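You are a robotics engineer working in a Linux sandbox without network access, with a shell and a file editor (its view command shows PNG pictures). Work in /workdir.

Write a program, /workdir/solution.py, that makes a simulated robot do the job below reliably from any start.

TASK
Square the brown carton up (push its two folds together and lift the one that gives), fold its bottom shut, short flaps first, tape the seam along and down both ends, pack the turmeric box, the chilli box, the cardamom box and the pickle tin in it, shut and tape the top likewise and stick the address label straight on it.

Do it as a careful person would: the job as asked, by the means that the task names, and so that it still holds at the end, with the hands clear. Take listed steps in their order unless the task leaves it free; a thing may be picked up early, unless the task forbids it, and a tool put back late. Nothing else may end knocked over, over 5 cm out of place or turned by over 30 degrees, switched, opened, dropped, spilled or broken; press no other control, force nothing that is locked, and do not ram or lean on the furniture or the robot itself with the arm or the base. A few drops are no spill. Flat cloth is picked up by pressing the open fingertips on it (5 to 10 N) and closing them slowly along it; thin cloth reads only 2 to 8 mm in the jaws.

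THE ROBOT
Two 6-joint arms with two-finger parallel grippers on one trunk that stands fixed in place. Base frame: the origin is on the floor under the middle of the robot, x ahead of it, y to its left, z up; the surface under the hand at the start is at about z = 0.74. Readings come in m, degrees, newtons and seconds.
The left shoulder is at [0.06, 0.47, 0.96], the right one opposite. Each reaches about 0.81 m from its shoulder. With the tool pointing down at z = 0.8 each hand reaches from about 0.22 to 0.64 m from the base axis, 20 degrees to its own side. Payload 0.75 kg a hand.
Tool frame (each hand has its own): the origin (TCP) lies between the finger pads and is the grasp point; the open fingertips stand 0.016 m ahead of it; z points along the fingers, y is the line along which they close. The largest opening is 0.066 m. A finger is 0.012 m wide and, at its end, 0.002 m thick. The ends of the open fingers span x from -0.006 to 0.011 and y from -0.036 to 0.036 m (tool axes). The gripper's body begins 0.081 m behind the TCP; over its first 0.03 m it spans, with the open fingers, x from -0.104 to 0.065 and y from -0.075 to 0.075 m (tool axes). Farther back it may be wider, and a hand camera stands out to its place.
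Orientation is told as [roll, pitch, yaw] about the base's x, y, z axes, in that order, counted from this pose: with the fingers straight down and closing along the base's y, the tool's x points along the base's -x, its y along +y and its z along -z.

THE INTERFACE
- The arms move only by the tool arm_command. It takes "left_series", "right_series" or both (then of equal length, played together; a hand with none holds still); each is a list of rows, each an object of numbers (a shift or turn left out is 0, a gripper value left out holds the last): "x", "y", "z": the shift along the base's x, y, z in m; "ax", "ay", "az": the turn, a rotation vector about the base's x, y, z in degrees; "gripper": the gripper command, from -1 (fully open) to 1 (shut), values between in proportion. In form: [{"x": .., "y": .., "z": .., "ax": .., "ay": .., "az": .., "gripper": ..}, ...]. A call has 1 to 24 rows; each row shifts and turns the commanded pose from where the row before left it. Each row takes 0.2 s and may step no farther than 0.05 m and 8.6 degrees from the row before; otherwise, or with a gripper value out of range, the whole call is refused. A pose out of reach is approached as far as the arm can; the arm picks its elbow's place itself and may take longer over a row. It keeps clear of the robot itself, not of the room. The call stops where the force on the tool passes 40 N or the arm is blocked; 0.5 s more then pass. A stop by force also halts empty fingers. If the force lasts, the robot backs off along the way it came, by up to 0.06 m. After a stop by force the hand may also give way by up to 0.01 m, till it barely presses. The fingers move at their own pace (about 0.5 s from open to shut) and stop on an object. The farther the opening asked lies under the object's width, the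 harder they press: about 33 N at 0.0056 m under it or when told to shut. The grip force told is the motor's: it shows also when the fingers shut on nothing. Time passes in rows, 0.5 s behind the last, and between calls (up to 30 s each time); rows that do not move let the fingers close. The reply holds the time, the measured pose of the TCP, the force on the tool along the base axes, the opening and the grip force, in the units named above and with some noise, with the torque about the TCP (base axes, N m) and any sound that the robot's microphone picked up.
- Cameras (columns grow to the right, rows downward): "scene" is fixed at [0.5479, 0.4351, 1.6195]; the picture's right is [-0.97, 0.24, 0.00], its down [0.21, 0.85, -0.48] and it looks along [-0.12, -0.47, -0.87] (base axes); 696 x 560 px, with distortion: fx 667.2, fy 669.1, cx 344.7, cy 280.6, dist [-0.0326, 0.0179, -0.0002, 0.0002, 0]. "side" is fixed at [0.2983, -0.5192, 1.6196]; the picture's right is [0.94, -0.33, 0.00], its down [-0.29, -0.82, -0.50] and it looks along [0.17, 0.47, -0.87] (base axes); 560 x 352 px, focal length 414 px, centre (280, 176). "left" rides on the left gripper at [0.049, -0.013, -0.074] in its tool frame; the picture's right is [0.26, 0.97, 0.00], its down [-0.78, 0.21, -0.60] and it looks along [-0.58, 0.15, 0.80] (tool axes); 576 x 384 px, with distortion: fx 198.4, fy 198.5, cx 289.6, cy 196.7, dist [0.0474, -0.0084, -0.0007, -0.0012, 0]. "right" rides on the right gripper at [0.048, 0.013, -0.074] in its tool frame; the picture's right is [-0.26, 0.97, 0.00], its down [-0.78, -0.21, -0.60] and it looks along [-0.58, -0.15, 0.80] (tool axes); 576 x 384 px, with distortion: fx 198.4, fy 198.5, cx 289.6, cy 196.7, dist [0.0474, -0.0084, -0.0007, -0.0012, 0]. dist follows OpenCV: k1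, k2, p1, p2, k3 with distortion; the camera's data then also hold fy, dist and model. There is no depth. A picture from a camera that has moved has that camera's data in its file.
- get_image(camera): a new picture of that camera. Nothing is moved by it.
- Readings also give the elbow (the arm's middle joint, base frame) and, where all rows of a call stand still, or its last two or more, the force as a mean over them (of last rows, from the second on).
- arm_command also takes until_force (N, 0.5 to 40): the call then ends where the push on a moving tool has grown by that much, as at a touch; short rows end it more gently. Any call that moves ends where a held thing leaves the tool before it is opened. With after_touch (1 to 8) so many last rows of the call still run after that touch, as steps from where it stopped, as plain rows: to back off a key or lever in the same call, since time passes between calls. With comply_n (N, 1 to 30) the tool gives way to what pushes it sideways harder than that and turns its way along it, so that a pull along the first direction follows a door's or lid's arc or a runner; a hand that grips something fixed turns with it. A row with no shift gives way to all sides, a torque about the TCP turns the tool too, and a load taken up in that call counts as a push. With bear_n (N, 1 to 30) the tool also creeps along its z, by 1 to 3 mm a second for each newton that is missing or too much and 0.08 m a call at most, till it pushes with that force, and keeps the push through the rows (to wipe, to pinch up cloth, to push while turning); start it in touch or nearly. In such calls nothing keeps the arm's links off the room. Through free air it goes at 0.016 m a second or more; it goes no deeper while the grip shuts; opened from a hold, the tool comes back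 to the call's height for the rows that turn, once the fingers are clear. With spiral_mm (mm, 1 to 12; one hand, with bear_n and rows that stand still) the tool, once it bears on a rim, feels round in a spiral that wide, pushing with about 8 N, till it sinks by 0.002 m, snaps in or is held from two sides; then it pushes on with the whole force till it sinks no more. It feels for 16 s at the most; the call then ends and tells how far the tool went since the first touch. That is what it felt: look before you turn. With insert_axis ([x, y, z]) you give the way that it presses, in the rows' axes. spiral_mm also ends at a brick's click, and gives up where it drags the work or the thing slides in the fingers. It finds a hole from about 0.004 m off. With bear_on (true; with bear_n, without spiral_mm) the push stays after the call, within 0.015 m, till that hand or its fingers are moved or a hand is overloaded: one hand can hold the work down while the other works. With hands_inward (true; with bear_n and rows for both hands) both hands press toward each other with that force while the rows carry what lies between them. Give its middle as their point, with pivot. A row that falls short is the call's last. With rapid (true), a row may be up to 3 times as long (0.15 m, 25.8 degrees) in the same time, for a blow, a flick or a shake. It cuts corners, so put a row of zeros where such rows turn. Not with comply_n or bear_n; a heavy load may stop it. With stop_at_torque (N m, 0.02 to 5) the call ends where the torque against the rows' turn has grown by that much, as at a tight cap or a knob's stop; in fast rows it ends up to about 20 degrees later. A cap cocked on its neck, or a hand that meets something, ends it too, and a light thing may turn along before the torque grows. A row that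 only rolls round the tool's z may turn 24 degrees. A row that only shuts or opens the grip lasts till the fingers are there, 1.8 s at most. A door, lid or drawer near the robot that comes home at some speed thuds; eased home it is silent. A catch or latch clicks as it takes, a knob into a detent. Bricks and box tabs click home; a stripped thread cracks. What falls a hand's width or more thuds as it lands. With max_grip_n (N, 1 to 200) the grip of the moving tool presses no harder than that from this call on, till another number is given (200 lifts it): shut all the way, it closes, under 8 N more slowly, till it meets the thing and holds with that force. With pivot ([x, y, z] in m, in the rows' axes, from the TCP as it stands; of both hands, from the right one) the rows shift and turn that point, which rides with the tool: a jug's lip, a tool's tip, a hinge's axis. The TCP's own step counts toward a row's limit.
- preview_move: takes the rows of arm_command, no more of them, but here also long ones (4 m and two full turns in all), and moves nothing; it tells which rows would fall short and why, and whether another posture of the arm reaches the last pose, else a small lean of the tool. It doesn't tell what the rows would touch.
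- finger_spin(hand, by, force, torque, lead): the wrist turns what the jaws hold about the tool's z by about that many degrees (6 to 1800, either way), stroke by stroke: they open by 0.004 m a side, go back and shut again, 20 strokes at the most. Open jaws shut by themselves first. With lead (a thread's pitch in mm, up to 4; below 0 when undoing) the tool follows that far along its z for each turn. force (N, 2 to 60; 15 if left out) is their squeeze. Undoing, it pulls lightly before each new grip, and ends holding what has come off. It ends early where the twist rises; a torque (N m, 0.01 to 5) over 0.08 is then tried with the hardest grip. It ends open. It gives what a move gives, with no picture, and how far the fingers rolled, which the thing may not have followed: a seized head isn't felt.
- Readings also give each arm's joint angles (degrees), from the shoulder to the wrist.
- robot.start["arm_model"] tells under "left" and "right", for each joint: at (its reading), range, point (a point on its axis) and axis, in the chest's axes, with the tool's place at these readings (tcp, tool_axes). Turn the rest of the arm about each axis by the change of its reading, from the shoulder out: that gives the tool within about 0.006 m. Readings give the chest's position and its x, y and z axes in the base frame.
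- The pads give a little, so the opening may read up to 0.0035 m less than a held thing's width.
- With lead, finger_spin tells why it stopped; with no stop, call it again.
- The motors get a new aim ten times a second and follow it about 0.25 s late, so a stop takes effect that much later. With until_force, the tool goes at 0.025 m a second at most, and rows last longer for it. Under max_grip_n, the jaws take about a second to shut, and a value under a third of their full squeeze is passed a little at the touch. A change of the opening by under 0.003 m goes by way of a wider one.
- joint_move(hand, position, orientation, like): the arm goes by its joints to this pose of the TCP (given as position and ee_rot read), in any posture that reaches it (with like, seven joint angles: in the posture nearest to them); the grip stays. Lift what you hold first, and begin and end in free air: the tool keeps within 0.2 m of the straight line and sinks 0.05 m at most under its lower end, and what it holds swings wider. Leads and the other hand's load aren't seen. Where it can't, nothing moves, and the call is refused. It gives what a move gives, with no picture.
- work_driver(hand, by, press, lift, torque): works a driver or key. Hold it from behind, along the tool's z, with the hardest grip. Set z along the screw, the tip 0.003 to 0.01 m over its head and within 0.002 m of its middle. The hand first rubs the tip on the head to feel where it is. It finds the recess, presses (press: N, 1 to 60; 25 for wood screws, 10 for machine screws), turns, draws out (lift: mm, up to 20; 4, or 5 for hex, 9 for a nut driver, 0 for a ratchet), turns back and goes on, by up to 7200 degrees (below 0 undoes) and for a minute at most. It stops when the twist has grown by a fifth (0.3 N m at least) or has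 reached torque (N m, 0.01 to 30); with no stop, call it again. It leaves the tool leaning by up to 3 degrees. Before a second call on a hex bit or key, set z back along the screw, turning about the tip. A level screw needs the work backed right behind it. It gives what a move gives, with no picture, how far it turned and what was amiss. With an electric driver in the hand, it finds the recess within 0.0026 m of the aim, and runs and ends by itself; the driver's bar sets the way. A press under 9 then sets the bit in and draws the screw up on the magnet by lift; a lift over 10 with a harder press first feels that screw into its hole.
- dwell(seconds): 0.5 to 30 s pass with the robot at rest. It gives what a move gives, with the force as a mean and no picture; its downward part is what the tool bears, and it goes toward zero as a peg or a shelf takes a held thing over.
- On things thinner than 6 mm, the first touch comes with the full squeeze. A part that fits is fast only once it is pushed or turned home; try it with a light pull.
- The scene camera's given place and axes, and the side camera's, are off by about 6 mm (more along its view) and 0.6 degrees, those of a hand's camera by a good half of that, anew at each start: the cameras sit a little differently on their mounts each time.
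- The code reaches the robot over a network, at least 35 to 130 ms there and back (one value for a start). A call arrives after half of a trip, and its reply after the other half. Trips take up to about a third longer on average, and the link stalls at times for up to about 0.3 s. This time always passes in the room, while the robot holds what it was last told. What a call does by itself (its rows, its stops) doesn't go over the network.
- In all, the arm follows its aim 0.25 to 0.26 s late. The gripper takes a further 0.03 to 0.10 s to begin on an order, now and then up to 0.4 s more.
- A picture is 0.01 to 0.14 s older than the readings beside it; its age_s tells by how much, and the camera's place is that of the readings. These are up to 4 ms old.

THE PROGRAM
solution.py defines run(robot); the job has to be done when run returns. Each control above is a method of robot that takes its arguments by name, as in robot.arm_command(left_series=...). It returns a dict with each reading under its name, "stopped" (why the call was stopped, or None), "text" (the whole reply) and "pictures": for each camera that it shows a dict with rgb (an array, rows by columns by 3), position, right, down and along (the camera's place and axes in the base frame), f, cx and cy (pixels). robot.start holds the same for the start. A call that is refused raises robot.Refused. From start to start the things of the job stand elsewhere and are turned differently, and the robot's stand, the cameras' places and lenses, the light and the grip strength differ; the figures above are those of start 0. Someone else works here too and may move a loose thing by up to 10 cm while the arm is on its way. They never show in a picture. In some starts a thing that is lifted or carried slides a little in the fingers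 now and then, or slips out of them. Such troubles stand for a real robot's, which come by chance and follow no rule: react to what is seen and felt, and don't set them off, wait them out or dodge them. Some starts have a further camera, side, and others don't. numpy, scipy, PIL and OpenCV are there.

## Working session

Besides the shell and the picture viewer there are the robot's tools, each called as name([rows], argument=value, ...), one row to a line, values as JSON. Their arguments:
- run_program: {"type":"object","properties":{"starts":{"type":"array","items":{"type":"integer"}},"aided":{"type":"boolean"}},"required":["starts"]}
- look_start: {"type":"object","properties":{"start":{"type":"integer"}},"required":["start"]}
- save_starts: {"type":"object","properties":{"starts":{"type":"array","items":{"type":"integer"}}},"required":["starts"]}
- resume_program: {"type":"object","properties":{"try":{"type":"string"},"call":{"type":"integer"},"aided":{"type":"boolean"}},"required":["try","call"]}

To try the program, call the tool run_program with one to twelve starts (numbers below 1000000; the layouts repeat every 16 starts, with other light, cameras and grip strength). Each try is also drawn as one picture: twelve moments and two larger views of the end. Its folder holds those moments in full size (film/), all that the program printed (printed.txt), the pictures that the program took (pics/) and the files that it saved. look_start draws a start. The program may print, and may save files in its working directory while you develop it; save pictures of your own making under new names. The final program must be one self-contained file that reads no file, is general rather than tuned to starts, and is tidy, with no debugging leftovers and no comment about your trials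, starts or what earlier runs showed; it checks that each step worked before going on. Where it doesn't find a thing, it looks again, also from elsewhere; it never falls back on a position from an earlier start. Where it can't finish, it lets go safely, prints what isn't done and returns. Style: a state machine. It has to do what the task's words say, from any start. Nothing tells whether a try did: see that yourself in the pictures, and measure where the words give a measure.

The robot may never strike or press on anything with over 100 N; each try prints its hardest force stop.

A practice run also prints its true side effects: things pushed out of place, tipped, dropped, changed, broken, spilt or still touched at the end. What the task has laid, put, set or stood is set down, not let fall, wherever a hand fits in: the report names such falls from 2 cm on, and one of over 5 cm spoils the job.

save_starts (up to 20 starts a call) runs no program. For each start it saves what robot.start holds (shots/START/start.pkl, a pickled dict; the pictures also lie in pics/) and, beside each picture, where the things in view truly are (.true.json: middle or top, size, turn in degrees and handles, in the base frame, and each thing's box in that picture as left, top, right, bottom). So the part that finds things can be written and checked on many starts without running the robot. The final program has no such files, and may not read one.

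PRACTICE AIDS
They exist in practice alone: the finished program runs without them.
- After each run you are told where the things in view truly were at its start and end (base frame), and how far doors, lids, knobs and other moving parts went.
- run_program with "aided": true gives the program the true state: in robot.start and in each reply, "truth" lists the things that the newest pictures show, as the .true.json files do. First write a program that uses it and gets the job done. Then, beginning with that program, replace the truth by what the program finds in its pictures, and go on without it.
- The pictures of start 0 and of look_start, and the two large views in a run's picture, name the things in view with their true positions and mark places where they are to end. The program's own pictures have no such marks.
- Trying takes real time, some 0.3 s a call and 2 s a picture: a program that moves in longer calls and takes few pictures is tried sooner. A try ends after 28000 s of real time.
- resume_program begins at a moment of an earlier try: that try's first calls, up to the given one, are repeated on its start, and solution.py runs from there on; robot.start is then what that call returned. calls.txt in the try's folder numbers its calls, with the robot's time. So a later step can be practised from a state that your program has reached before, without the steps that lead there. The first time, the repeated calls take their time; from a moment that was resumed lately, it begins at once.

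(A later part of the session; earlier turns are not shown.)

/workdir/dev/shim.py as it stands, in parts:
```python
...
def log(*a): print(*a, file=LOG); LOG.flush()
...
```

```bash
cd /workdir; python3 - <<'E'
import glob,re,numpy as np,warnings
warnings.simplefilter('ignore')
n=0
for f in sorted(glob.glob('/workdir/runs/0[56][90]_*/log.txt')):
    if '050_' in f: continue
    cur={}
    for l in open(f):
        m=re.match(r'\s+tint (\w+) \[(.*?)\] (.*)',l)
        if m:
            o=[int(x) for x in m[2].split()]; k='S' if o[2] else 'R' if o[1]<0 else 'L'
            v=np.array([np.nan if x=='-' else float(x) for x in m[3].split()]); cur[k]=np.fmax(cur.get(k,v),v)
        elif l.startswith('  tape_gaps'):
            n+=1; bad={k:' '.join('-' if x!=x else '%d'%x for x in cur.get(k,[np.nan])) for k in 'RSL' if k not in cur or np.nanmin(cur[k])<9 or np.isnan(cur[k]).mean()>.4}
            if bad: print(f[14:-8],l.split()[1],l[l.index('['):l.index(']')+1],bad)
            cur={}
print(n)
E
```

```text
059_start1 259 ['the seam'] {'S': '51 54 55 59 59 42 0 1 1 0 1 1 0 1 1 1 0 3', 'L': '12 11 13 17 1 5'}
059_start1 348 ['the seam'] {'S': '55 56 59 60 60 30 3 0 0 1 0 0 1 1 1 1 1 0', 'L': '11 11 9 12 1 0'}
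059_start1 418 ['the seam'] {'S': '54 61 59 59 60 36 2 0 0 0 1 0 0 1 0 0 0 1', 'L': '12 11 10 13 2 2'}
059_start1 489 ['the seam'] {'S': '51 54 61 59 59 39 1 0 3 2 1 0 1 1 0 1 0 0', 'L': '8 10 12 12 2 0'}
059_start2 238 [] {'L': '5 7 4 6 7 8'}
059_start3 597 ['the seam'] {'S': '63 59 56 59 60 61 60 63 61 1 0 4 0 0 1 1 1 0', 'L': '29 25 17 2 1 2'}
059_start37 273 [] {'L': '6 8 10 10 8 9'}
059_start37 603 [] {'L': '9 7 6 9 11 12'}
059_start4 297 ['the left end', 'the seam'] {'S': '37 4 0 0 0 0 1 0 1 0 0 1 1 3 2 1 1 1', 'L': '3 1 3 4 1 3'}
059_start4 368 ['the seam'] {'S': '58 56 12 0 0 2 1 1 0 0 0 1 1 3 3 0 2 2', 'L': '8 5 7 7 7 6'}
059_start4 442 ['the seam'] {'S': '57 55 15 0 0 1 0 1 0 0 0 1 2 1 2 1 1 1', 'L': '7 4 7 6 7 8'}
059_start4 514 ['the seam'] {'S': '58 58 16 1 0 0 1 0 0 0 1 1 3 6 4 1 1 4', 'L': '7 4 3 6 7 7'}
059_start9 269 [] {'L': '8 7 7 9 9 10'}
059_start9 626 ['the seam'] {'S': '54 51 24 0 1 0 0 1 0 0 1 1 1 1 1 1 1 2', 'L': '12 16 15 14 3 1'}
060_start1 638 [] {'L': '9 9 8 10 10 8'}
060_start4 277 [] {'L': '7 6 5 7 10 11'}
060_start4 614 [] {'L': '10 7 7 8 9 11'}
060_start41 582 ['the seam'] {'S': '3 1 3 1 2 10 11 2 18 20 19 0 2 2 2 2 - 1', 'L': '18 22 27 11 1 2'}
060_start41 659 [] {'L': '18 24 27 9 1 2'}
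060_start45 567 ['the left end'] {'S': '63 64 63 62 57 58 62 62 60 62 63 61 63 64 64 61 62 1', 'L': '1 1 1 2 1 1'}
060_start45 640 ['the left end'] {'L': '1 1 2 1 1 0'}
060_start46 239 [] {'L': '10 8 10 12 15 16'}
49
```

```bash
cd /workdir && wc -l src/*.py && cat src/70_states.py
```

```text
   143 src/10_geometry.py
   408 src/20_arms.py
   302 src/30_things.py
   306 src/40_sight.py
   140 src/50_bench.py
   715 src/60_job.py
   211 src/70_states.py
  2225 total
# ---------------------------------------------------------------- the states

class Job(GoodsWork, CartonWork, TapeWork, LabelWork):
    """The state machine: each state does one step, checks it and gives the next state."""
    STEPS = ("square the carton", "shut and tape the bottom", "pack the goods", "shut and tape the top",
             "stick the label on straight")

    def __init__(self, robot):
        super().__init__(robot)
        self.done = 0  # of the steps
        self.grip = self.gun_home = None
        self.tape_push = 6.5
        self.stuck = set()  # goods for which no other place was found

    def find_things(self):
        self.survey()
        return self.make_room

    def make_room(self):
        site, in_the_way = self.squaring_site()
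        movable = [good for good in in_the_way if good.name not in self.stuck]
        if movable:
            if not self.park(movable, self.goods_keep_out(site)):
                self.stuck.update(good.name for good in movable)
        elif site is not self.carton:
            self.body.rest(self.left)
            self.drag_flat(site)
        else:
            return self.square_up
        return self.make_room

    def square_up(self):
        corner = self.carton.corner
        if corner < 9:
            self.open_flat()
        else:
            self.reach_both(lambda arm: [[self.at_folds(self.carton.corner, 0.018, gap)[arm is self.right]
                                          for gap in (0.03, 0)]])
        self.bend_square(40 if corner < 9 else corner)
        return self.judge_opening

    def judge_opening(self):
        c = self.carton
        if c.corner < 9:
            self.things["carton"] = Flat(c.x, c.y, c.yaw, c.table)
            return self.make_room
        return self.stand if c.corner > 54 else self.square_up

    def stand(self):
        self.stand_up()
        return self.place_carton

    def place_carton(self):
        c, place = self.carton, self.work_place
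        self.done = max(self.done, 1)
        if norm(c.foot - place.foot) < 0.016 and abs(c.yaw - place.yaw) < 5 and abs(c.corner - 90.5) < 3:
            return self.shut
        self.shift_carton(place)
        return self.place_carton

    def shut(self):
        if self.carton.flaps[2:].min() > 45:
            return self.hold_shut
        if self.carton.flaps[2:].max() < 20:
            self.fold_short_flaps()
        self.fold_long_flaps()
        return self.tape

    def hold_shut(self):
        self.bring_back(self.work_place)
        self.body.rest(self.right)
        self.press_long_flaps()
        return self.tape

    def tape(self):
        self.take_gun()
        jaws = self.see_gun_in_hand()
        droop = np.degrees(np.arcsin(jaws.axes[2, 0]))
        if abs(droop) > 16:
            print("The tape gun has turned in the jaws.")
            self.put_gun_back(droop)
            return self.tape
        self.draw_tape(jaws, self.tape_push)
        self.put_gun_back()
        return self.check_tape

    def fetch_gun(self):
        if self.things["gun"].roll % 180:
            self.tip_fallen_gun()
        else:
            self.pick_up_fallen_gun()
        return self.recover

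    def check_tape(self):
        self.bring_back(self.work_place)
        gaps = self.tape_gaps()
        if gaps:
            print("No tape on %s." % " and ".join(gaps))
            self.tape_push = 8.5
            return self.hold_shut
        self.done += 1
        return self.label if self.carton.upright else self.turn

    def turn(self):
        self.bring_back(self.work_place)
        self.turn_over()
        self.body.rest(self.left)
        return self.pack

    def pack(self):
        """The two large boxes go to the left end, the other two goods to the middle."""
        for good in self.goods:
            if good.fallen and self.carton.patch()[1].distance(good.foot + UP * 0.02) < 0:
                del self.things[good.name]
        goods, count = sorted(self.goods, key=lambda good: good.y), len(GOODS) - len(self.goods)
        if not goods:
            self.done = 3
            return self.place_carton
        if self.bring_back(self.packing_place):
            return self.pack
        due = [good for good in goods if good.size.max() > 0.08 and count < 2] or goods
        hold, along = (Hold(28, behind=0.015), 0.057) if count < 2 else (Hold(10), -0.012)
        turned = next(filter(None, (self.packing_grip(good, hold) for good in due)), None)
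        if turned:
            self.body.rest(self.left)
            if self.lift_good(self.right, turned, hold):
                self.put_inside(along, (-1) ** count)
        elif not self.hand_over(due, hold):
            keep_out = np.array([(self.carton.x - 0.03, 0.03, self.table.height, 0.05)]), due[0].boxes()
            if not self.park([good for good in goods if good is not due[0] and self.in_the_way(good, keep_out, 0.028)],
                             keep_out):
                raise Trouble("the %s cannot be taken" % due[0].name)
        return self.pack

    def label(self):
        if not self.left.held:
            self.bring_back(self.work_place)
            self.take_label()
        askew = self.stick_label(self.grip)
        if askew is not None and askew < 8:
            self.done = 5
        self.body.rest(self.right)
        return None

    def let_go(self, keep=()):
        """Put down what the hands hold, and take them clear."""
        body = self.body
        body.take(body.robot.dwell(seconds=0.5))
        for arm in self.arms if self.right.held else self.arms[::-1]:
            held = arm.held
            x, y, _ = arm.hand.place
            if isinstance(held, Good) and arm.width < 0.012:
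                self.things[held.name] = replace(held, x=x, y=y, fallen=True)
            elif isinstance(held, FallenGun) or isinstance(held, Gun) and arm.width < 0.012:
                self.things["gun"] = FallenGun(x, y, 0, held.table)
            elif isinstance(held, Gun):
                away = unit((arm.now.place - self.carton.foot) * vec(1, 1, 0)) * 0.03
                body.rest(self.left)
                body.retreat(arm, [arm.by(away), arm.by(away + UP * 0.1)], [arm.by(UP * 0.1)])
                self.put_gun_back()
            elif isinstance(held, Good):
                body.retreat(arm, [arm.by(UP * 0.2)], [arm.by(UP * 0.1)])
                self.put_down(arm, held)
            if held not in keep:
                arm.hold(None)
                arm.point = FINGERTIP
                body.move_one(arm, Goal(arm.goal.place, None, min(arm.width + 0.02, WIDE)), may_stop=True)
            if np.abs(arm.aim - body.REST).max() > 10:
                body.retreat(arm, [arm.back(0.07)], [arm.back(0.03)])
        body.rest(*self.arms)

    def recover(self):
        """Come clear, see how things stand, and go on from there."""
        self.let_go(keep=("label",))
        if not self.things:
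            return self.find_things
        lost, c = self.look_round(), self.carton
        if "carton" in lost:
            raise Trouble("the carton was not found")
        gun, home = self.things["gun"], self.gun_home
        if isinstance(gun, FallenGun) and "gun" not in lost:
            if gun.roll or norm(gun.foot - home.foot) > 0.03 or abs(wrap(gun.yaw - home.yaw)) > 12:
                return self.fetch_gun
            self.things["gun"] = Gun(gun.x, gun.y, wrap(gun.yaw), gun.table)
        if isinstance(c, Flat):
            return self.judge_opening
        if self.done == 2:
            return self.pack if c.upright else self.turn
        if self.done == 4:
            return self.label
        return self.check_tape if c.taped else self.place_carton


def run(robot):
    job, visits = Job(robot), Counter()
    state = job.find_things
    while state:
        visits[state] += 1
        if visits[state] > (20 if state in (job.make_room, job.pack) else 12 if state == job.recover else 8):
            break
        try:
            state = state()
        except (Trouble, robot.Refused) as trouble:
            print("Trouble in %s: %s." % (state.__name__, trouble))
            state = job.recover
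    if state:
        try:
            job.let_go()
        except (Trouble, robot.Refused) as trouble:
            print("The hands are not clear: %s." % trouble)
    print("Not done: %s." % "; ".join(job.STEPS[job.done:]) if job.done < len(job.STEPS) else "The job is done.")
```

```bash
cd /workdir; ls dev runs | head -120
```

```text
dev:
J.py
S.py
V.py
b.sh
c1.py
c2.py
c3.py
c4.py
c5.py
cal.pkl
cam.py
cm.py
d1.py
dl.sh
dry.py
dry.sh
dry2.py
e1.py
e10.py
e11.py
e12.py
e13.py
e14.py
e15.py
e16.py
e2.py
e3.py
e4.py
e5.py
e6.py
e7.py
e8.py
e9.py
ed.py
f1.py
f2.py
f3.py
f4.py
f5.py
f6.py
face.py
gg.py
gs.py
k1.py
k2.py
k3.py
k4.py
k5.py
k6.py
k7.py
l1.py
l2.py
last.sh
layouts.pkl
lg.sh
lib0.py
lib1.py
mk.sh
mock.py
mont.py
pnp.pkl
pv.sh
shim.py
t.py
t2.py
tail.py
tl.py
top16.py
tr.py
v1.py
x1.py
x2.py
x20.py
x21.py
x22.py
x3.py
x4.py
x5.py
x6.py

runs:
002_start0
003_start0
004_start0
004_start11
004_start3
005_start0
006_start0
007_start0
008_start0
009_start0
010_start0
011_start0
012_start0
013_start0
014_start0
015_start0
016_start0
017_start0
018_start0
019_start0
020_start0
021_start0
022_start0
023_start0
024_start0
025_start0
026_start0
027_start0
028_start0
029_start0
030_start0
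031_start0
032_start0
033_start0
034_start0
035_start0
036_start0
037_start0
```

```bash
cd /workdir && sed -n 1,370p src/60_job.py
```

```text
# ---------------------------------------------------------------- the goods

class GoodsWork(Bench):
    """Picking the goods up and putting them down."""
    HOLDS = [Hold(tilt, aside, roll) for tilt in (0, 20, 38) for aside in (0, -12, 12, -22, 22) for roll in (0, 180)]

    @staticmethod
    def way_down(good, hold):
        """From where the hand's camera sees a good, over it, to the grip."""
        grip = good.grasp(hold)
        return [good.grasp(hold, 0.035, WIDE).shifted(-grip.axes[:, 2] * 0.035), good.grasp(hold, 0.035), grip]

    @staticmethod
    def wrist_down(q):
        return q[4] > 0

    def room_at(self, arm, good, hold):
        first, _, grip = self.way_down(good, hold)
        beyond = grip.shifted(unit(grip.place - arm.shoulder) * 0.005 - UP * 0.003)
        if not any(map(self.wrist_down, arm.postures(beyond))):
            return -1
        return arm.room_along([first, grip], self.obstacles(good.name, "table"), fitting=self.wrist_down)

    def lift_good(self, arm, turned, hold):
        """Pick up a good, turned as given, where it is seen to lie; False if it no longer lies about there."""
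        body, good = self.body, self.things[turned.name]
        good.become(turned)
        body.approach(arm, [self.way_down(good, hold)], good.name, self.wrist_down)
        if self.see(good.name, arm) > 0.012:
            return False
        _, above, grip = self.way_down(good, hold)
        body.move_one(arm, above, step=0.015)
        body.correct(arm)
        body.move_one(arm, grip, step=0.008)
        body.move_one(arm, Goal(opening=0))
        if abs(arm.width - good.size[1]) > 0.007:
            raise Trouble("the %s is not in the jaws" % good.name)
        hand, good.fallen = arm.hand, False
        arm.hold(self.things.pop(good.name), 1.2, np.c_[(good.balls()[:, :3] - hand.place) @ hand.axes, np.full(3, 0.022)])
        self.grip = hold
        body.move_one(arm, good.grasp(hold, 0.065), step=0.02)
        return True

    def put_down(self, arm, spot):
        body = self.body
        body.approach(arm, [[spot.grasp(self.grip, 0.05), spot.grasp(self.grip)]], spot.name, self.wrist_down)
        body.move_one(arm, spot.grasp(self.grip, -0.002), step=0.012)
        arm.hold(None)
        self.things[spot.name] = spot
        body.move_one(arm, Goal(opening=WIDE))
        body.move_one(arm, spot.grasp(self.grip, 0.065), step=0.02)

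    def free_spots(self, good):
        """Places on the table for a good, each with the room round it."""
        boxes, table = self.obstacles(good.name, "table"), self.table
        for x in np.arange(table.near + 0.05, 0.57, 0.02):
            for y in np.arange(table.left - 0.045, -0.06, -0.02):
                for yaw in [good.yaw] + [bearing(vec(x, y, 0) - arm.shoulder) for arm in self.arms]:
                    spot = replace(good, x=x, y=y, yaw=yaw)
                    room = clearance(spot.balls(), boxes)
                    if room > 0.016:
                        yield room, spot

    def grips(self, arm, good):
        """The ways to take a good, each with its room; best first."""
        found = [(min(self.room_at(arm, turned, hold), 0.015) - (hold.tilt + 3 * abs(hold.aside)) / 1e4, turned, hold)
                 for turned in good.turns() for hold in self.HOLDS if not (good.round and hold.aside)]
        return sorted((grip for grip in found if grip[0] > -0.014), key=lambda grip: -grip[0])[:10]

    def relocate(self, good, spots):
        """Take a good to the first of the spots that a hand can take it to; False if there is none."""
        for arm, other in (self.arms, self.arms[::-1]):
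            for _, turned, hold in self.grips(arm, good):
                ends = (end for spot in spots for end in sorted(spot.turns(), key=lambda s: abs(wrap(s.yaw - turned.yaw)))[:2])
                end = next((end for end in ends if self.room_at(arm, end, hold) > 0.008), None)
                if end:
                    self.body.rest(other)
                    if self.lift_good(arm, turned, hold):
                        self.put_down(arm, end)
                    return True
        return False

    @staticmethod
    def in_the_way(good, keep_out, margin):
        balls, boxes = keep_out
        return min(clearance(balls, good.boxes()), clearance(good.balls(), boxes)) < margin

    def park(self, goods, keep_out):
        """Put one of the goods where it is not in the way, or else nearer to the left hand."""
        for good in sorted(goods, key=lambda g: -g.y):
            spots = [spot for _, spot in sorted(self.free_spots(good),
                                                key=lambda pair: norm(pair[1].foot - good.foot) / 8 - min(pair[0], 0.035))]
            for margin in (0.028, 0.018):
                if self.relocate(good, [spot for spot in spots if not self.in_the_way(spot, keep_out, margin)][:120]):
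                    return True
            reach = min(norm(good.foot - self.left.shoulder) - 0.05, 0.66)
            if self.relocate(good, [spot for spot in spots if norm(spot.foot - self.left.shoulder) < reach][:120]):
                return True
        return False

    def packing_grip(self, good, hold):
        """The good, turned as the right hand best takes it for packing; None where it cannot."""
        room, turned = max(((min(self.room_at(self.right, turned, hold), 0.02) - abs(wrap(turned.yaw - 65)) / 1e5, turned)
                            for turned in good.turns()), key=lambda grip: grip[0])
        return turned if room > 0.006 else None

    def hand_over(self, goods, hold):
        """Put one of the goods where the right hand can take it."""
        handy = vec(self.carton.x - 0.03, 0.03, self.table.height)
        for good in goods:
            spots = sorted(self.free_spots(good), key=lambda pair: norm(pair[1].foot - handy) - min(pair[0], 0.05))
            if self.relocate(good, [spot for _, spot in spots[:150] if self.room_at(self.right, spot, hold) > 0.014]):
                return True
        return False

    def put_inside(self, along, side):
        """Set the good in the right hand on the carton's floor, beside its near or far wall."""
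        body, arm, c, good = self.body, self.right, self.carton, self.right.held

        def inside(short, out, lift):
            axes = turn(-c.along * 24 * side) @ leaning(c.along, self.grip.tilt)
            return Goal(c.at(along - short, out * side, good.grip_height + 0.008 - c.DEPTH + lift) + axes @ FINGERTIP, axes)
        self.reach_one("carton", arm, lambda: [[inside(0.015, 0.029, up) for up in (0.2, 0)]], fitting=self.wrist_down)
        body.move(right=inside(0.015, 0.029, 0.13), step=0.025)
        body.correct(arm)
        body.move(right=[inside(0.015, 0.029, 0.055), inside(0.015, 0.038, 0.04), inside(0.015, 0.038, 0.01),
                         inside(0, 0.038, 0.006), inside(0, 0.038, 0)], step=0.01, may_stop=True)
        if arm.width < 0.02:
            raise Trouble("the %s has slipped out" % good.name)
        if arm.now.place[2] > inside(0, 0, c.DEPTH - good.size[2] - 0.016).place[2]:
            raise Trouble("the %s does not go down" % good.name)
        arm.hold(None)
        body.move(right=Goal(opening=min(good.size[1] + 0.012, WIDE)))
        body.move(right=[inside(0.008, 0.034, 0.04), inside(0.012, 0.034, 0.2)], step=0.02)


# ---------------------------------------------------------------- the carton

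class CartonWork(Bench):
    """Moving, squaring, folding and turning the carton."""

    @property
    def work_place(self):
        """Where the carton is shut and taped: well on the table and in reach of both hands."""
        upright = isinstance(self.carton, Carton) and self.carton.upright
        return Carton(0.436 if upright else np.clip(self.table.near + 0.115, 0.41, 0.427), -0.19, 27, self.table.height)

    @property
    def packing_place(self):
        return Carton(0.44, -0.22, 0, self.table.height, upright=True)

    @property
    def holding(self):
        """The left hand pressing the long flaps down, a finger on each."""
        c = self.carton
        return Goal(c.at(0.074, 0, 0.007), leaning(-c.along, 42), WIDE, -UP * 16 - c.along * 2)

    @staticmethod
    def at_fold(flat, arm, along, up, tilt):
        return Goal(flat.at(along, -0.01, up), leaning(arm.sign * flat.along, tilt), 0.05)

    def squaring_way(self, flat, arm, beyond=0.0):
        """Where a hand goes while it opens the flat carton."""
        left = ((0.256, 0.04, 18), (0.256, 0.002, 18), (0.234 - beyond, 0.002, 18), (0.24, 0.01, 36),
                (0.242, 0.014, 45), (0.244, 0.017, 54))
        right = (-0.186, 0.04, 22), (-0.186, 0.004, 22), (-0.128, 0.055, 17), (-0.09, 0.15, 10), (0.07, 0.17, 22)
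        return [self.at_fold(flat, arm, *step) for step in (left if arm is self.left else right)]

    def goods_keep_out(self, site):
        """Balls round the left hand, and boxes round the carton, while it is opened at a site and stood up."""
        hand = [self.left.balls(q, 0.05) for goal in self.squaring_way(site, self.left)[1::3]
                for q in self.left.postures(goal)[:1]]
        swept = [site.with_values(values).patch()[1] for values in np.linspace(self.carton.values, site.values, 4)[1:]]
        standing = self.work_place.patch()[1]._replace(half=vec(0.11, 0.19, 0.3))
        return np.vstack(hand), ([] if site is self.carton else swept) + [standing]

    def suits(self, site, margin):
        """Whether the carton can be opened at a site once the goods are out of the way."""
        fixed = self.obstacles("carton", "table", *GOODS)
        rim = np.array([(*site.at(along, ahead, 0.02), 0) for along in np.linspace(-0.17, 0.24, 15) for ahead in (0, 0.1365)])
        return (min(site.at(along, 0, 0)[0] for along in (-0.17, 0.24)) > self.table.near + 0.04 + margin
                and abs(site.yaw) < 22 and clearance(rim, fixed) > 0.008 + margin
                and all(arm.room_along(self.squaring_way(site, arm, 1.5 * margin), fixed, 12 + 300 * margin) > margin / 2
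                        and any(arm.room_along(path[:2], fixed, 12) > 0.002 + margin / 2
                                for path, _ in self.tube_grips(Tube(*site.values, site.table, 70), arm))
                        for arm in self.arms))

    def squaring_site(self):
        """The site for opening the carton that takes the least dragging and clearing, and the goods in its way."""
        flat, best = self.carton, None
        moves = [vec(x / 50, y / 50, 0) for x in range(-8, 4) for y in range(-7, 9)]
        for effort, move in sorted(((norm(m) + 0.03 * m.any(), m) for m in moves), key=lambda pair: pair[0]):
            site, margin = (flat.with_values(flat.values + move), 0.01) if effort else (flat, 0)
            if (best is None or effort < best[0]) and self.suits(site, margin):
                keep_out = self.goods_keep_out(site)
                goods = [good for good in self.goods if self.in_the_way(good, keep_out, 0.005 + margin)]
                effort += sum(1 if good.name in self.stuck else 0.05 for good in goods)
                if best is None or effort < best[0]:
                    best = effort, site, goods
        if not best:
            raise Trouble("there is no room to open the carton")
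        return best[1:]

    def drag_flat(self, site):
        """Press the open fingertips on the middle of the flat carton and slide it to a site."""
        flat = self.carton

        def plan():
            middle = flat.at(0.03, 0, 0.014)
            shift = site.at(0.03, 0, 0.014) - middle
            for tilt in (0, 15, 28):
                on = Goal(middle, leaning(heading(bearing(middle - self.right.shoulder)), tilt), WIDE)
                sliding = on.pushing(unit(shift) * 4 - UP * 12)
                yield [on.shifted(UP * 0.05), on, on.pushing(-UP * 12), sliding, sliding.shifted(shift),
                       on.shifted(shift), on.shifted(shift + UP * 0.06)]
        self.body.move(right=self.reach_one("carton", self.right, plan)[1:], step=0.008)
        flat.become(site)
        self.see("carton")

    def open_flat(self):
        """Push the folds together till the carton buckles, and lift the right one."""
        body, flat = self.body, self.carton
        left, right = (partial(self.at_fold, flat, arm) for arm in self.arms)

        def span():
            return norm(self.left.now.place - self.right.now.place)
        self.reach_both(lambda arm: [self.squaring_way(flat, arm)])
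        body.move([left(0.256, 0.002, 18), left(0.244, 0.002, 18)], right(-0.186, 0.004, 22), step=0.008)
        body.move(right=right(-0.148, 0.006, 22), step=0.004)
        shut = span()
        body.move(left(0.236, 0.017, 52), right(-0.128, 0.055, 17), step=0.003)
        for more in (0.006, 0.014, 0.022):
            body.move(left(0.238 - more / 2, 0.018, 54 + more * 200), right(-0.128 + more, 0.075, 25), step=0.004)
            if shut - span() > 0.007:
                break
        else:
            body.move([left(0.244, 0.004, 18), left(0.256, 0.004, 18)],
                      [right(-0.16, 0.006, 22), right(-0.186, 0.006, 22)], step=0.006)
            raise Trouble("the carton did not open")

    def at_folds(self, corner, lift, gap=0.0):
        """Both hands at the folds of the carton opened so far; past square its left fold rises."""
        flat, tipped = self.carton, max(corner - 90, 0)
        along = flat.LONG * (1 - cos(tipped)) - flat.SHORT * cos(corner - tipped) - 0.005 - gap
        return (self.at_fold(flat, self.left, flat.LONG + 0.003 + gap, lift + flat.LONG * sin(tipped), 53),
                self.at_fold(flat, self.right, along, lift / 2 - 0.004 + flat.SHORT * sin(corner - tipped), 10 + tipped / 4))

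    def bend_square(self, start):
        """Bend the carton as far past square as it goes, so that it stays open, and let it spring back."""
        flat = self.carton
        self.move_both([self.at_folds(corner, 0.018) for corner in np.linspace(start, 139, 9)], step=0.01)
        self.move_both([self.at_folds(corner, 0.006) for corner in (120, 105, 90, 80)], step=0.012)
        self.things["carton"] = Tube(flat.x, flat.y, flat.yaw, flat.table, 72)
        self.body.move([self.left.by(flat.along * 0.02 + UP * up) for up in (0, 0.05)],
                       [self.right.by(-flat.along * 0.02 + UP * up) for up in (0.008, 0.05)], step=0.012)
        self.see("carton")

    @staticmethod
    def at_end(arm, middle, along, tilt, roll, gap=0.0, slant=0, opening=0.06):
        """A hand that presses both fingertips on its end of the carton, or stands off from it by a gap."""
        inwards = arm.sign * along
        axes = about_z(-arm.sign * slant) @ leaning(inwards, tilt) @ about_z(arm.sign * roll)
        return Goal(middle - inwards * (Carton.LENGTH / 2 + 0.002 + gap), axes, opening, NONE if gap else inwards * 4.5)

    def carry_carton(self, plan, new):
        """Follow a plan that closes in on the carton, carries it till it stands as `new` does, and lets it go."""
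        pairs = self.reach_both(plan)
        self.move_both(pairs[1:3], step=0.006)
        self.move_both(pairs[3:-2], step=0.012)
        self.things["carton"] = new
        self.move_both(pairs[-2:], step=0.006)
        self.body.move(*(arm.first_possible([[arm.back(0.03)], [arm.goal]]) for arm in self.arms))
        self.see("carton")

    def tube_grips(self, tube, arm):
        """Ways to press the opened carton square between level hands, one finger over the other, and to lift it."""
        middle = tube.at(tube.LONG / 2, 0, 0.123 + arm.sign * 0.005)
        overhang = max(arm.sign * tube.SHORT * cos(tube.corner), 0)
        for slant, roll in product((0, 18, 32), (-90, 90)):
            yield [self.at_end(arm, middle + UP * up, tube.along, 90, roll, gap, slant)
                   for up, gap in ((0, 0.025 + overhang), (0, 1e-4), (0, 0), (0.04, 0))], roll

    def stand_up(self):
        """Stand the opened carton on its top flaps."""
        tube, new = self.carton, self.work_place

        def plan(arm):
            goal = partial(self.at_end, arm)
            last = new.foot + new.across * (0.034 + arm.sign * 0.005) + UP * tube.HALF_HEIGHT
            high = new.foot + vec(0.01, 0, 0.21)
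            for gripping, roll in self.tube_grips(tube, arm):
                rolling = carried(goal(high + UP * arm.sign * 0.005, LEFT, 90, roll), high, (NONE, LEFT * 90))
                yield gripping + rolling + [goal(last + UP * up, new.along, 75, roll + 90, gap)
                                            for up, gap in ((0.03, 0), (0, 0), (0, 0.02))]
        self.carry_carton(plan, new)

    def shift_carton(self, place):
        """Take the carton by its ends, square it, and put it at a place. A hand that cannot face its end slants, shut."""
        c = self.carton
        place = replace(place, yaw=np.clip(place.yaw, c.yaw - 35, c.yaw + 35))

        def plan(arm):
            first = c.at(0, 0, -0.03)
            last, facing = first + place.foot - c.foot, heading(c.yaw + c.corner)
            first = first + (facing - c.along) * arm.sign * c.LENGTH / 2
            for slant, tilt in product((0, 25, 50), (65, 50, 80, 40)):
                goal = partial(self.at_end, arm, slant=slant, opening=0.002 if slant else 0.06)
                yield [step.pushing(step.push * (1.4 if c.upright else 0.6)) for step in
                       [goal(first + UP * up, facing, tilt, 0, gap) for up, gap in ((0, 0.03), (0, 1e-4), (0, 0), (0.01, 0))]
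                       + [goal(last + UP * up, place.along, tilt, 0, gap) for up, gap in ((0.01, 0), (0, 0), (0, 0.025))]]
        if self.body.choose(self.left, plan(self.left), "carton"):
            self.carry_carton(plan, replace(c, x=place.x, y=place.y, yaw=place.yaw, corner=90))
        else:
            self.push_to_the_left()

    def push_to_the_left(self):
        c = self.carton
        way = self.reach_one("carton", self.right, lambda: [
            [self.at_end(self.right, c.at(0, 0, -0.04), c.along, tilt, 0, gap) for gap in (0.03, -0.06, -0.03)]
            for tilt in (50, 40, 65)])
        self.body.move(right=way[1:], step=0.008)
        c.x, c.y, _ = c.at(0.06, 0, 0)
        self.see("carton")

    def bring_back(self, place):
        """Bring the carton back to a place if it has strayed from it; tells whether it had."""
        strayed = norm(self.carton.foot - place.foot) > 0.04 or abs(self.carton.yaw - place.yaw) > 12
        if strayed:
            self.shift_carton(place)
        return strayed

    def fold_short_flaps(self):
        """Fold both in; the left hand stays on its flap, and the right one creases its own so that it stays down."""
        body, c = self.body, self.carton

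        def arc(arm, angle):
            return Goal(c.at(-arm.sign * (0.123 - 0.06 * sin(angle)), 0, 0.006 * sin(angle) + 0.06 * cos(angle)),
                        leaning(arm.sign * c.along, 63 - 13 * arm.sign), 0.06)
        self.move_both(self.reach_both(lambda arm: [[arc(arm, a) for a in (-20, 0, 20, 45, 65, 82)]])[1:], step=0.01)
        c.flaps[:2] = 94, max(c.flaps[1], 52)
        on = Goal(c.at(0.08, 0.04, 0.01))
        body.move(left=[Goal(c.at(0.1, 0, 0.05)), Goal(c.at(0.1, 0.04, 0.05), None, 0.035), Goal(c.at(0.082, 0.04, 0.025)),
                        on, on.pushing(-UP * 7)], step=0.012)
        body.move(right=[arc(self.right, 112), Goal(c.at(-0.07, 0, 0.04)), Goal(c.at(-0.11, 0, 0.09))], step=0.015)
        creasing = self.reach_one("carton", self.right, lambda: [[
            Goal(c.at(-0.12, 0.015, 0.06), leaning(c.across, 15), WIDE),
            Goal(c.at(-0.118, 0.015, 0)), Goal(c.at(-0.12, 0.015, -0.03))]])
        body.move(right=creasing[1:], step=0.01)
        body.move(right=Goal(opening=0))
        creased = self.right.width < 0.012
        c.flaps[1] = 91
        body.move(right=Goal(opening=WIDE))
        body.move(right=[Goal(c.at(-0.118, 0.015, 0.03)), Goal(c.at(-0.15, 0, 0.09))])
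        if not creased:
            raise Trouble("the right short flap is not creased")

    def crease_long_flap(self, arm):
        """The right hand takes the near flap by its right end, the left the far flap by its left end, and folds it."""
        body, c, flap = self.body, self.carton, 2 if arm is self.right else 3

        def grip(side, angle, out=0.06, opening=None):
            spoke = UP * cos(angle) + arm.sign * c.across * sin(angle)
            return Goal(c.at(-arm.sign * 0.088, -arm.sign * c.WIDTH / 2, c.STEP) + spoke * out,
                        tool_axes(arm.sign * c.along, side * spoke), opening)
        folding = self.reach_one("carton", arm, lambda: [
            [grip(side, c.flaps[flap], 0.12, 0.04)] + [grip(side, a) for a in np.linspace(c.flaps[flap], 72, 13)]
            for side in (-1, 1)])[1:]
        body.move_one(arm, folding[0], step=0.015)
        body.move_one(arm, Goal(opening=0))
        if not 0.001 < arm.width < 0.006:
```

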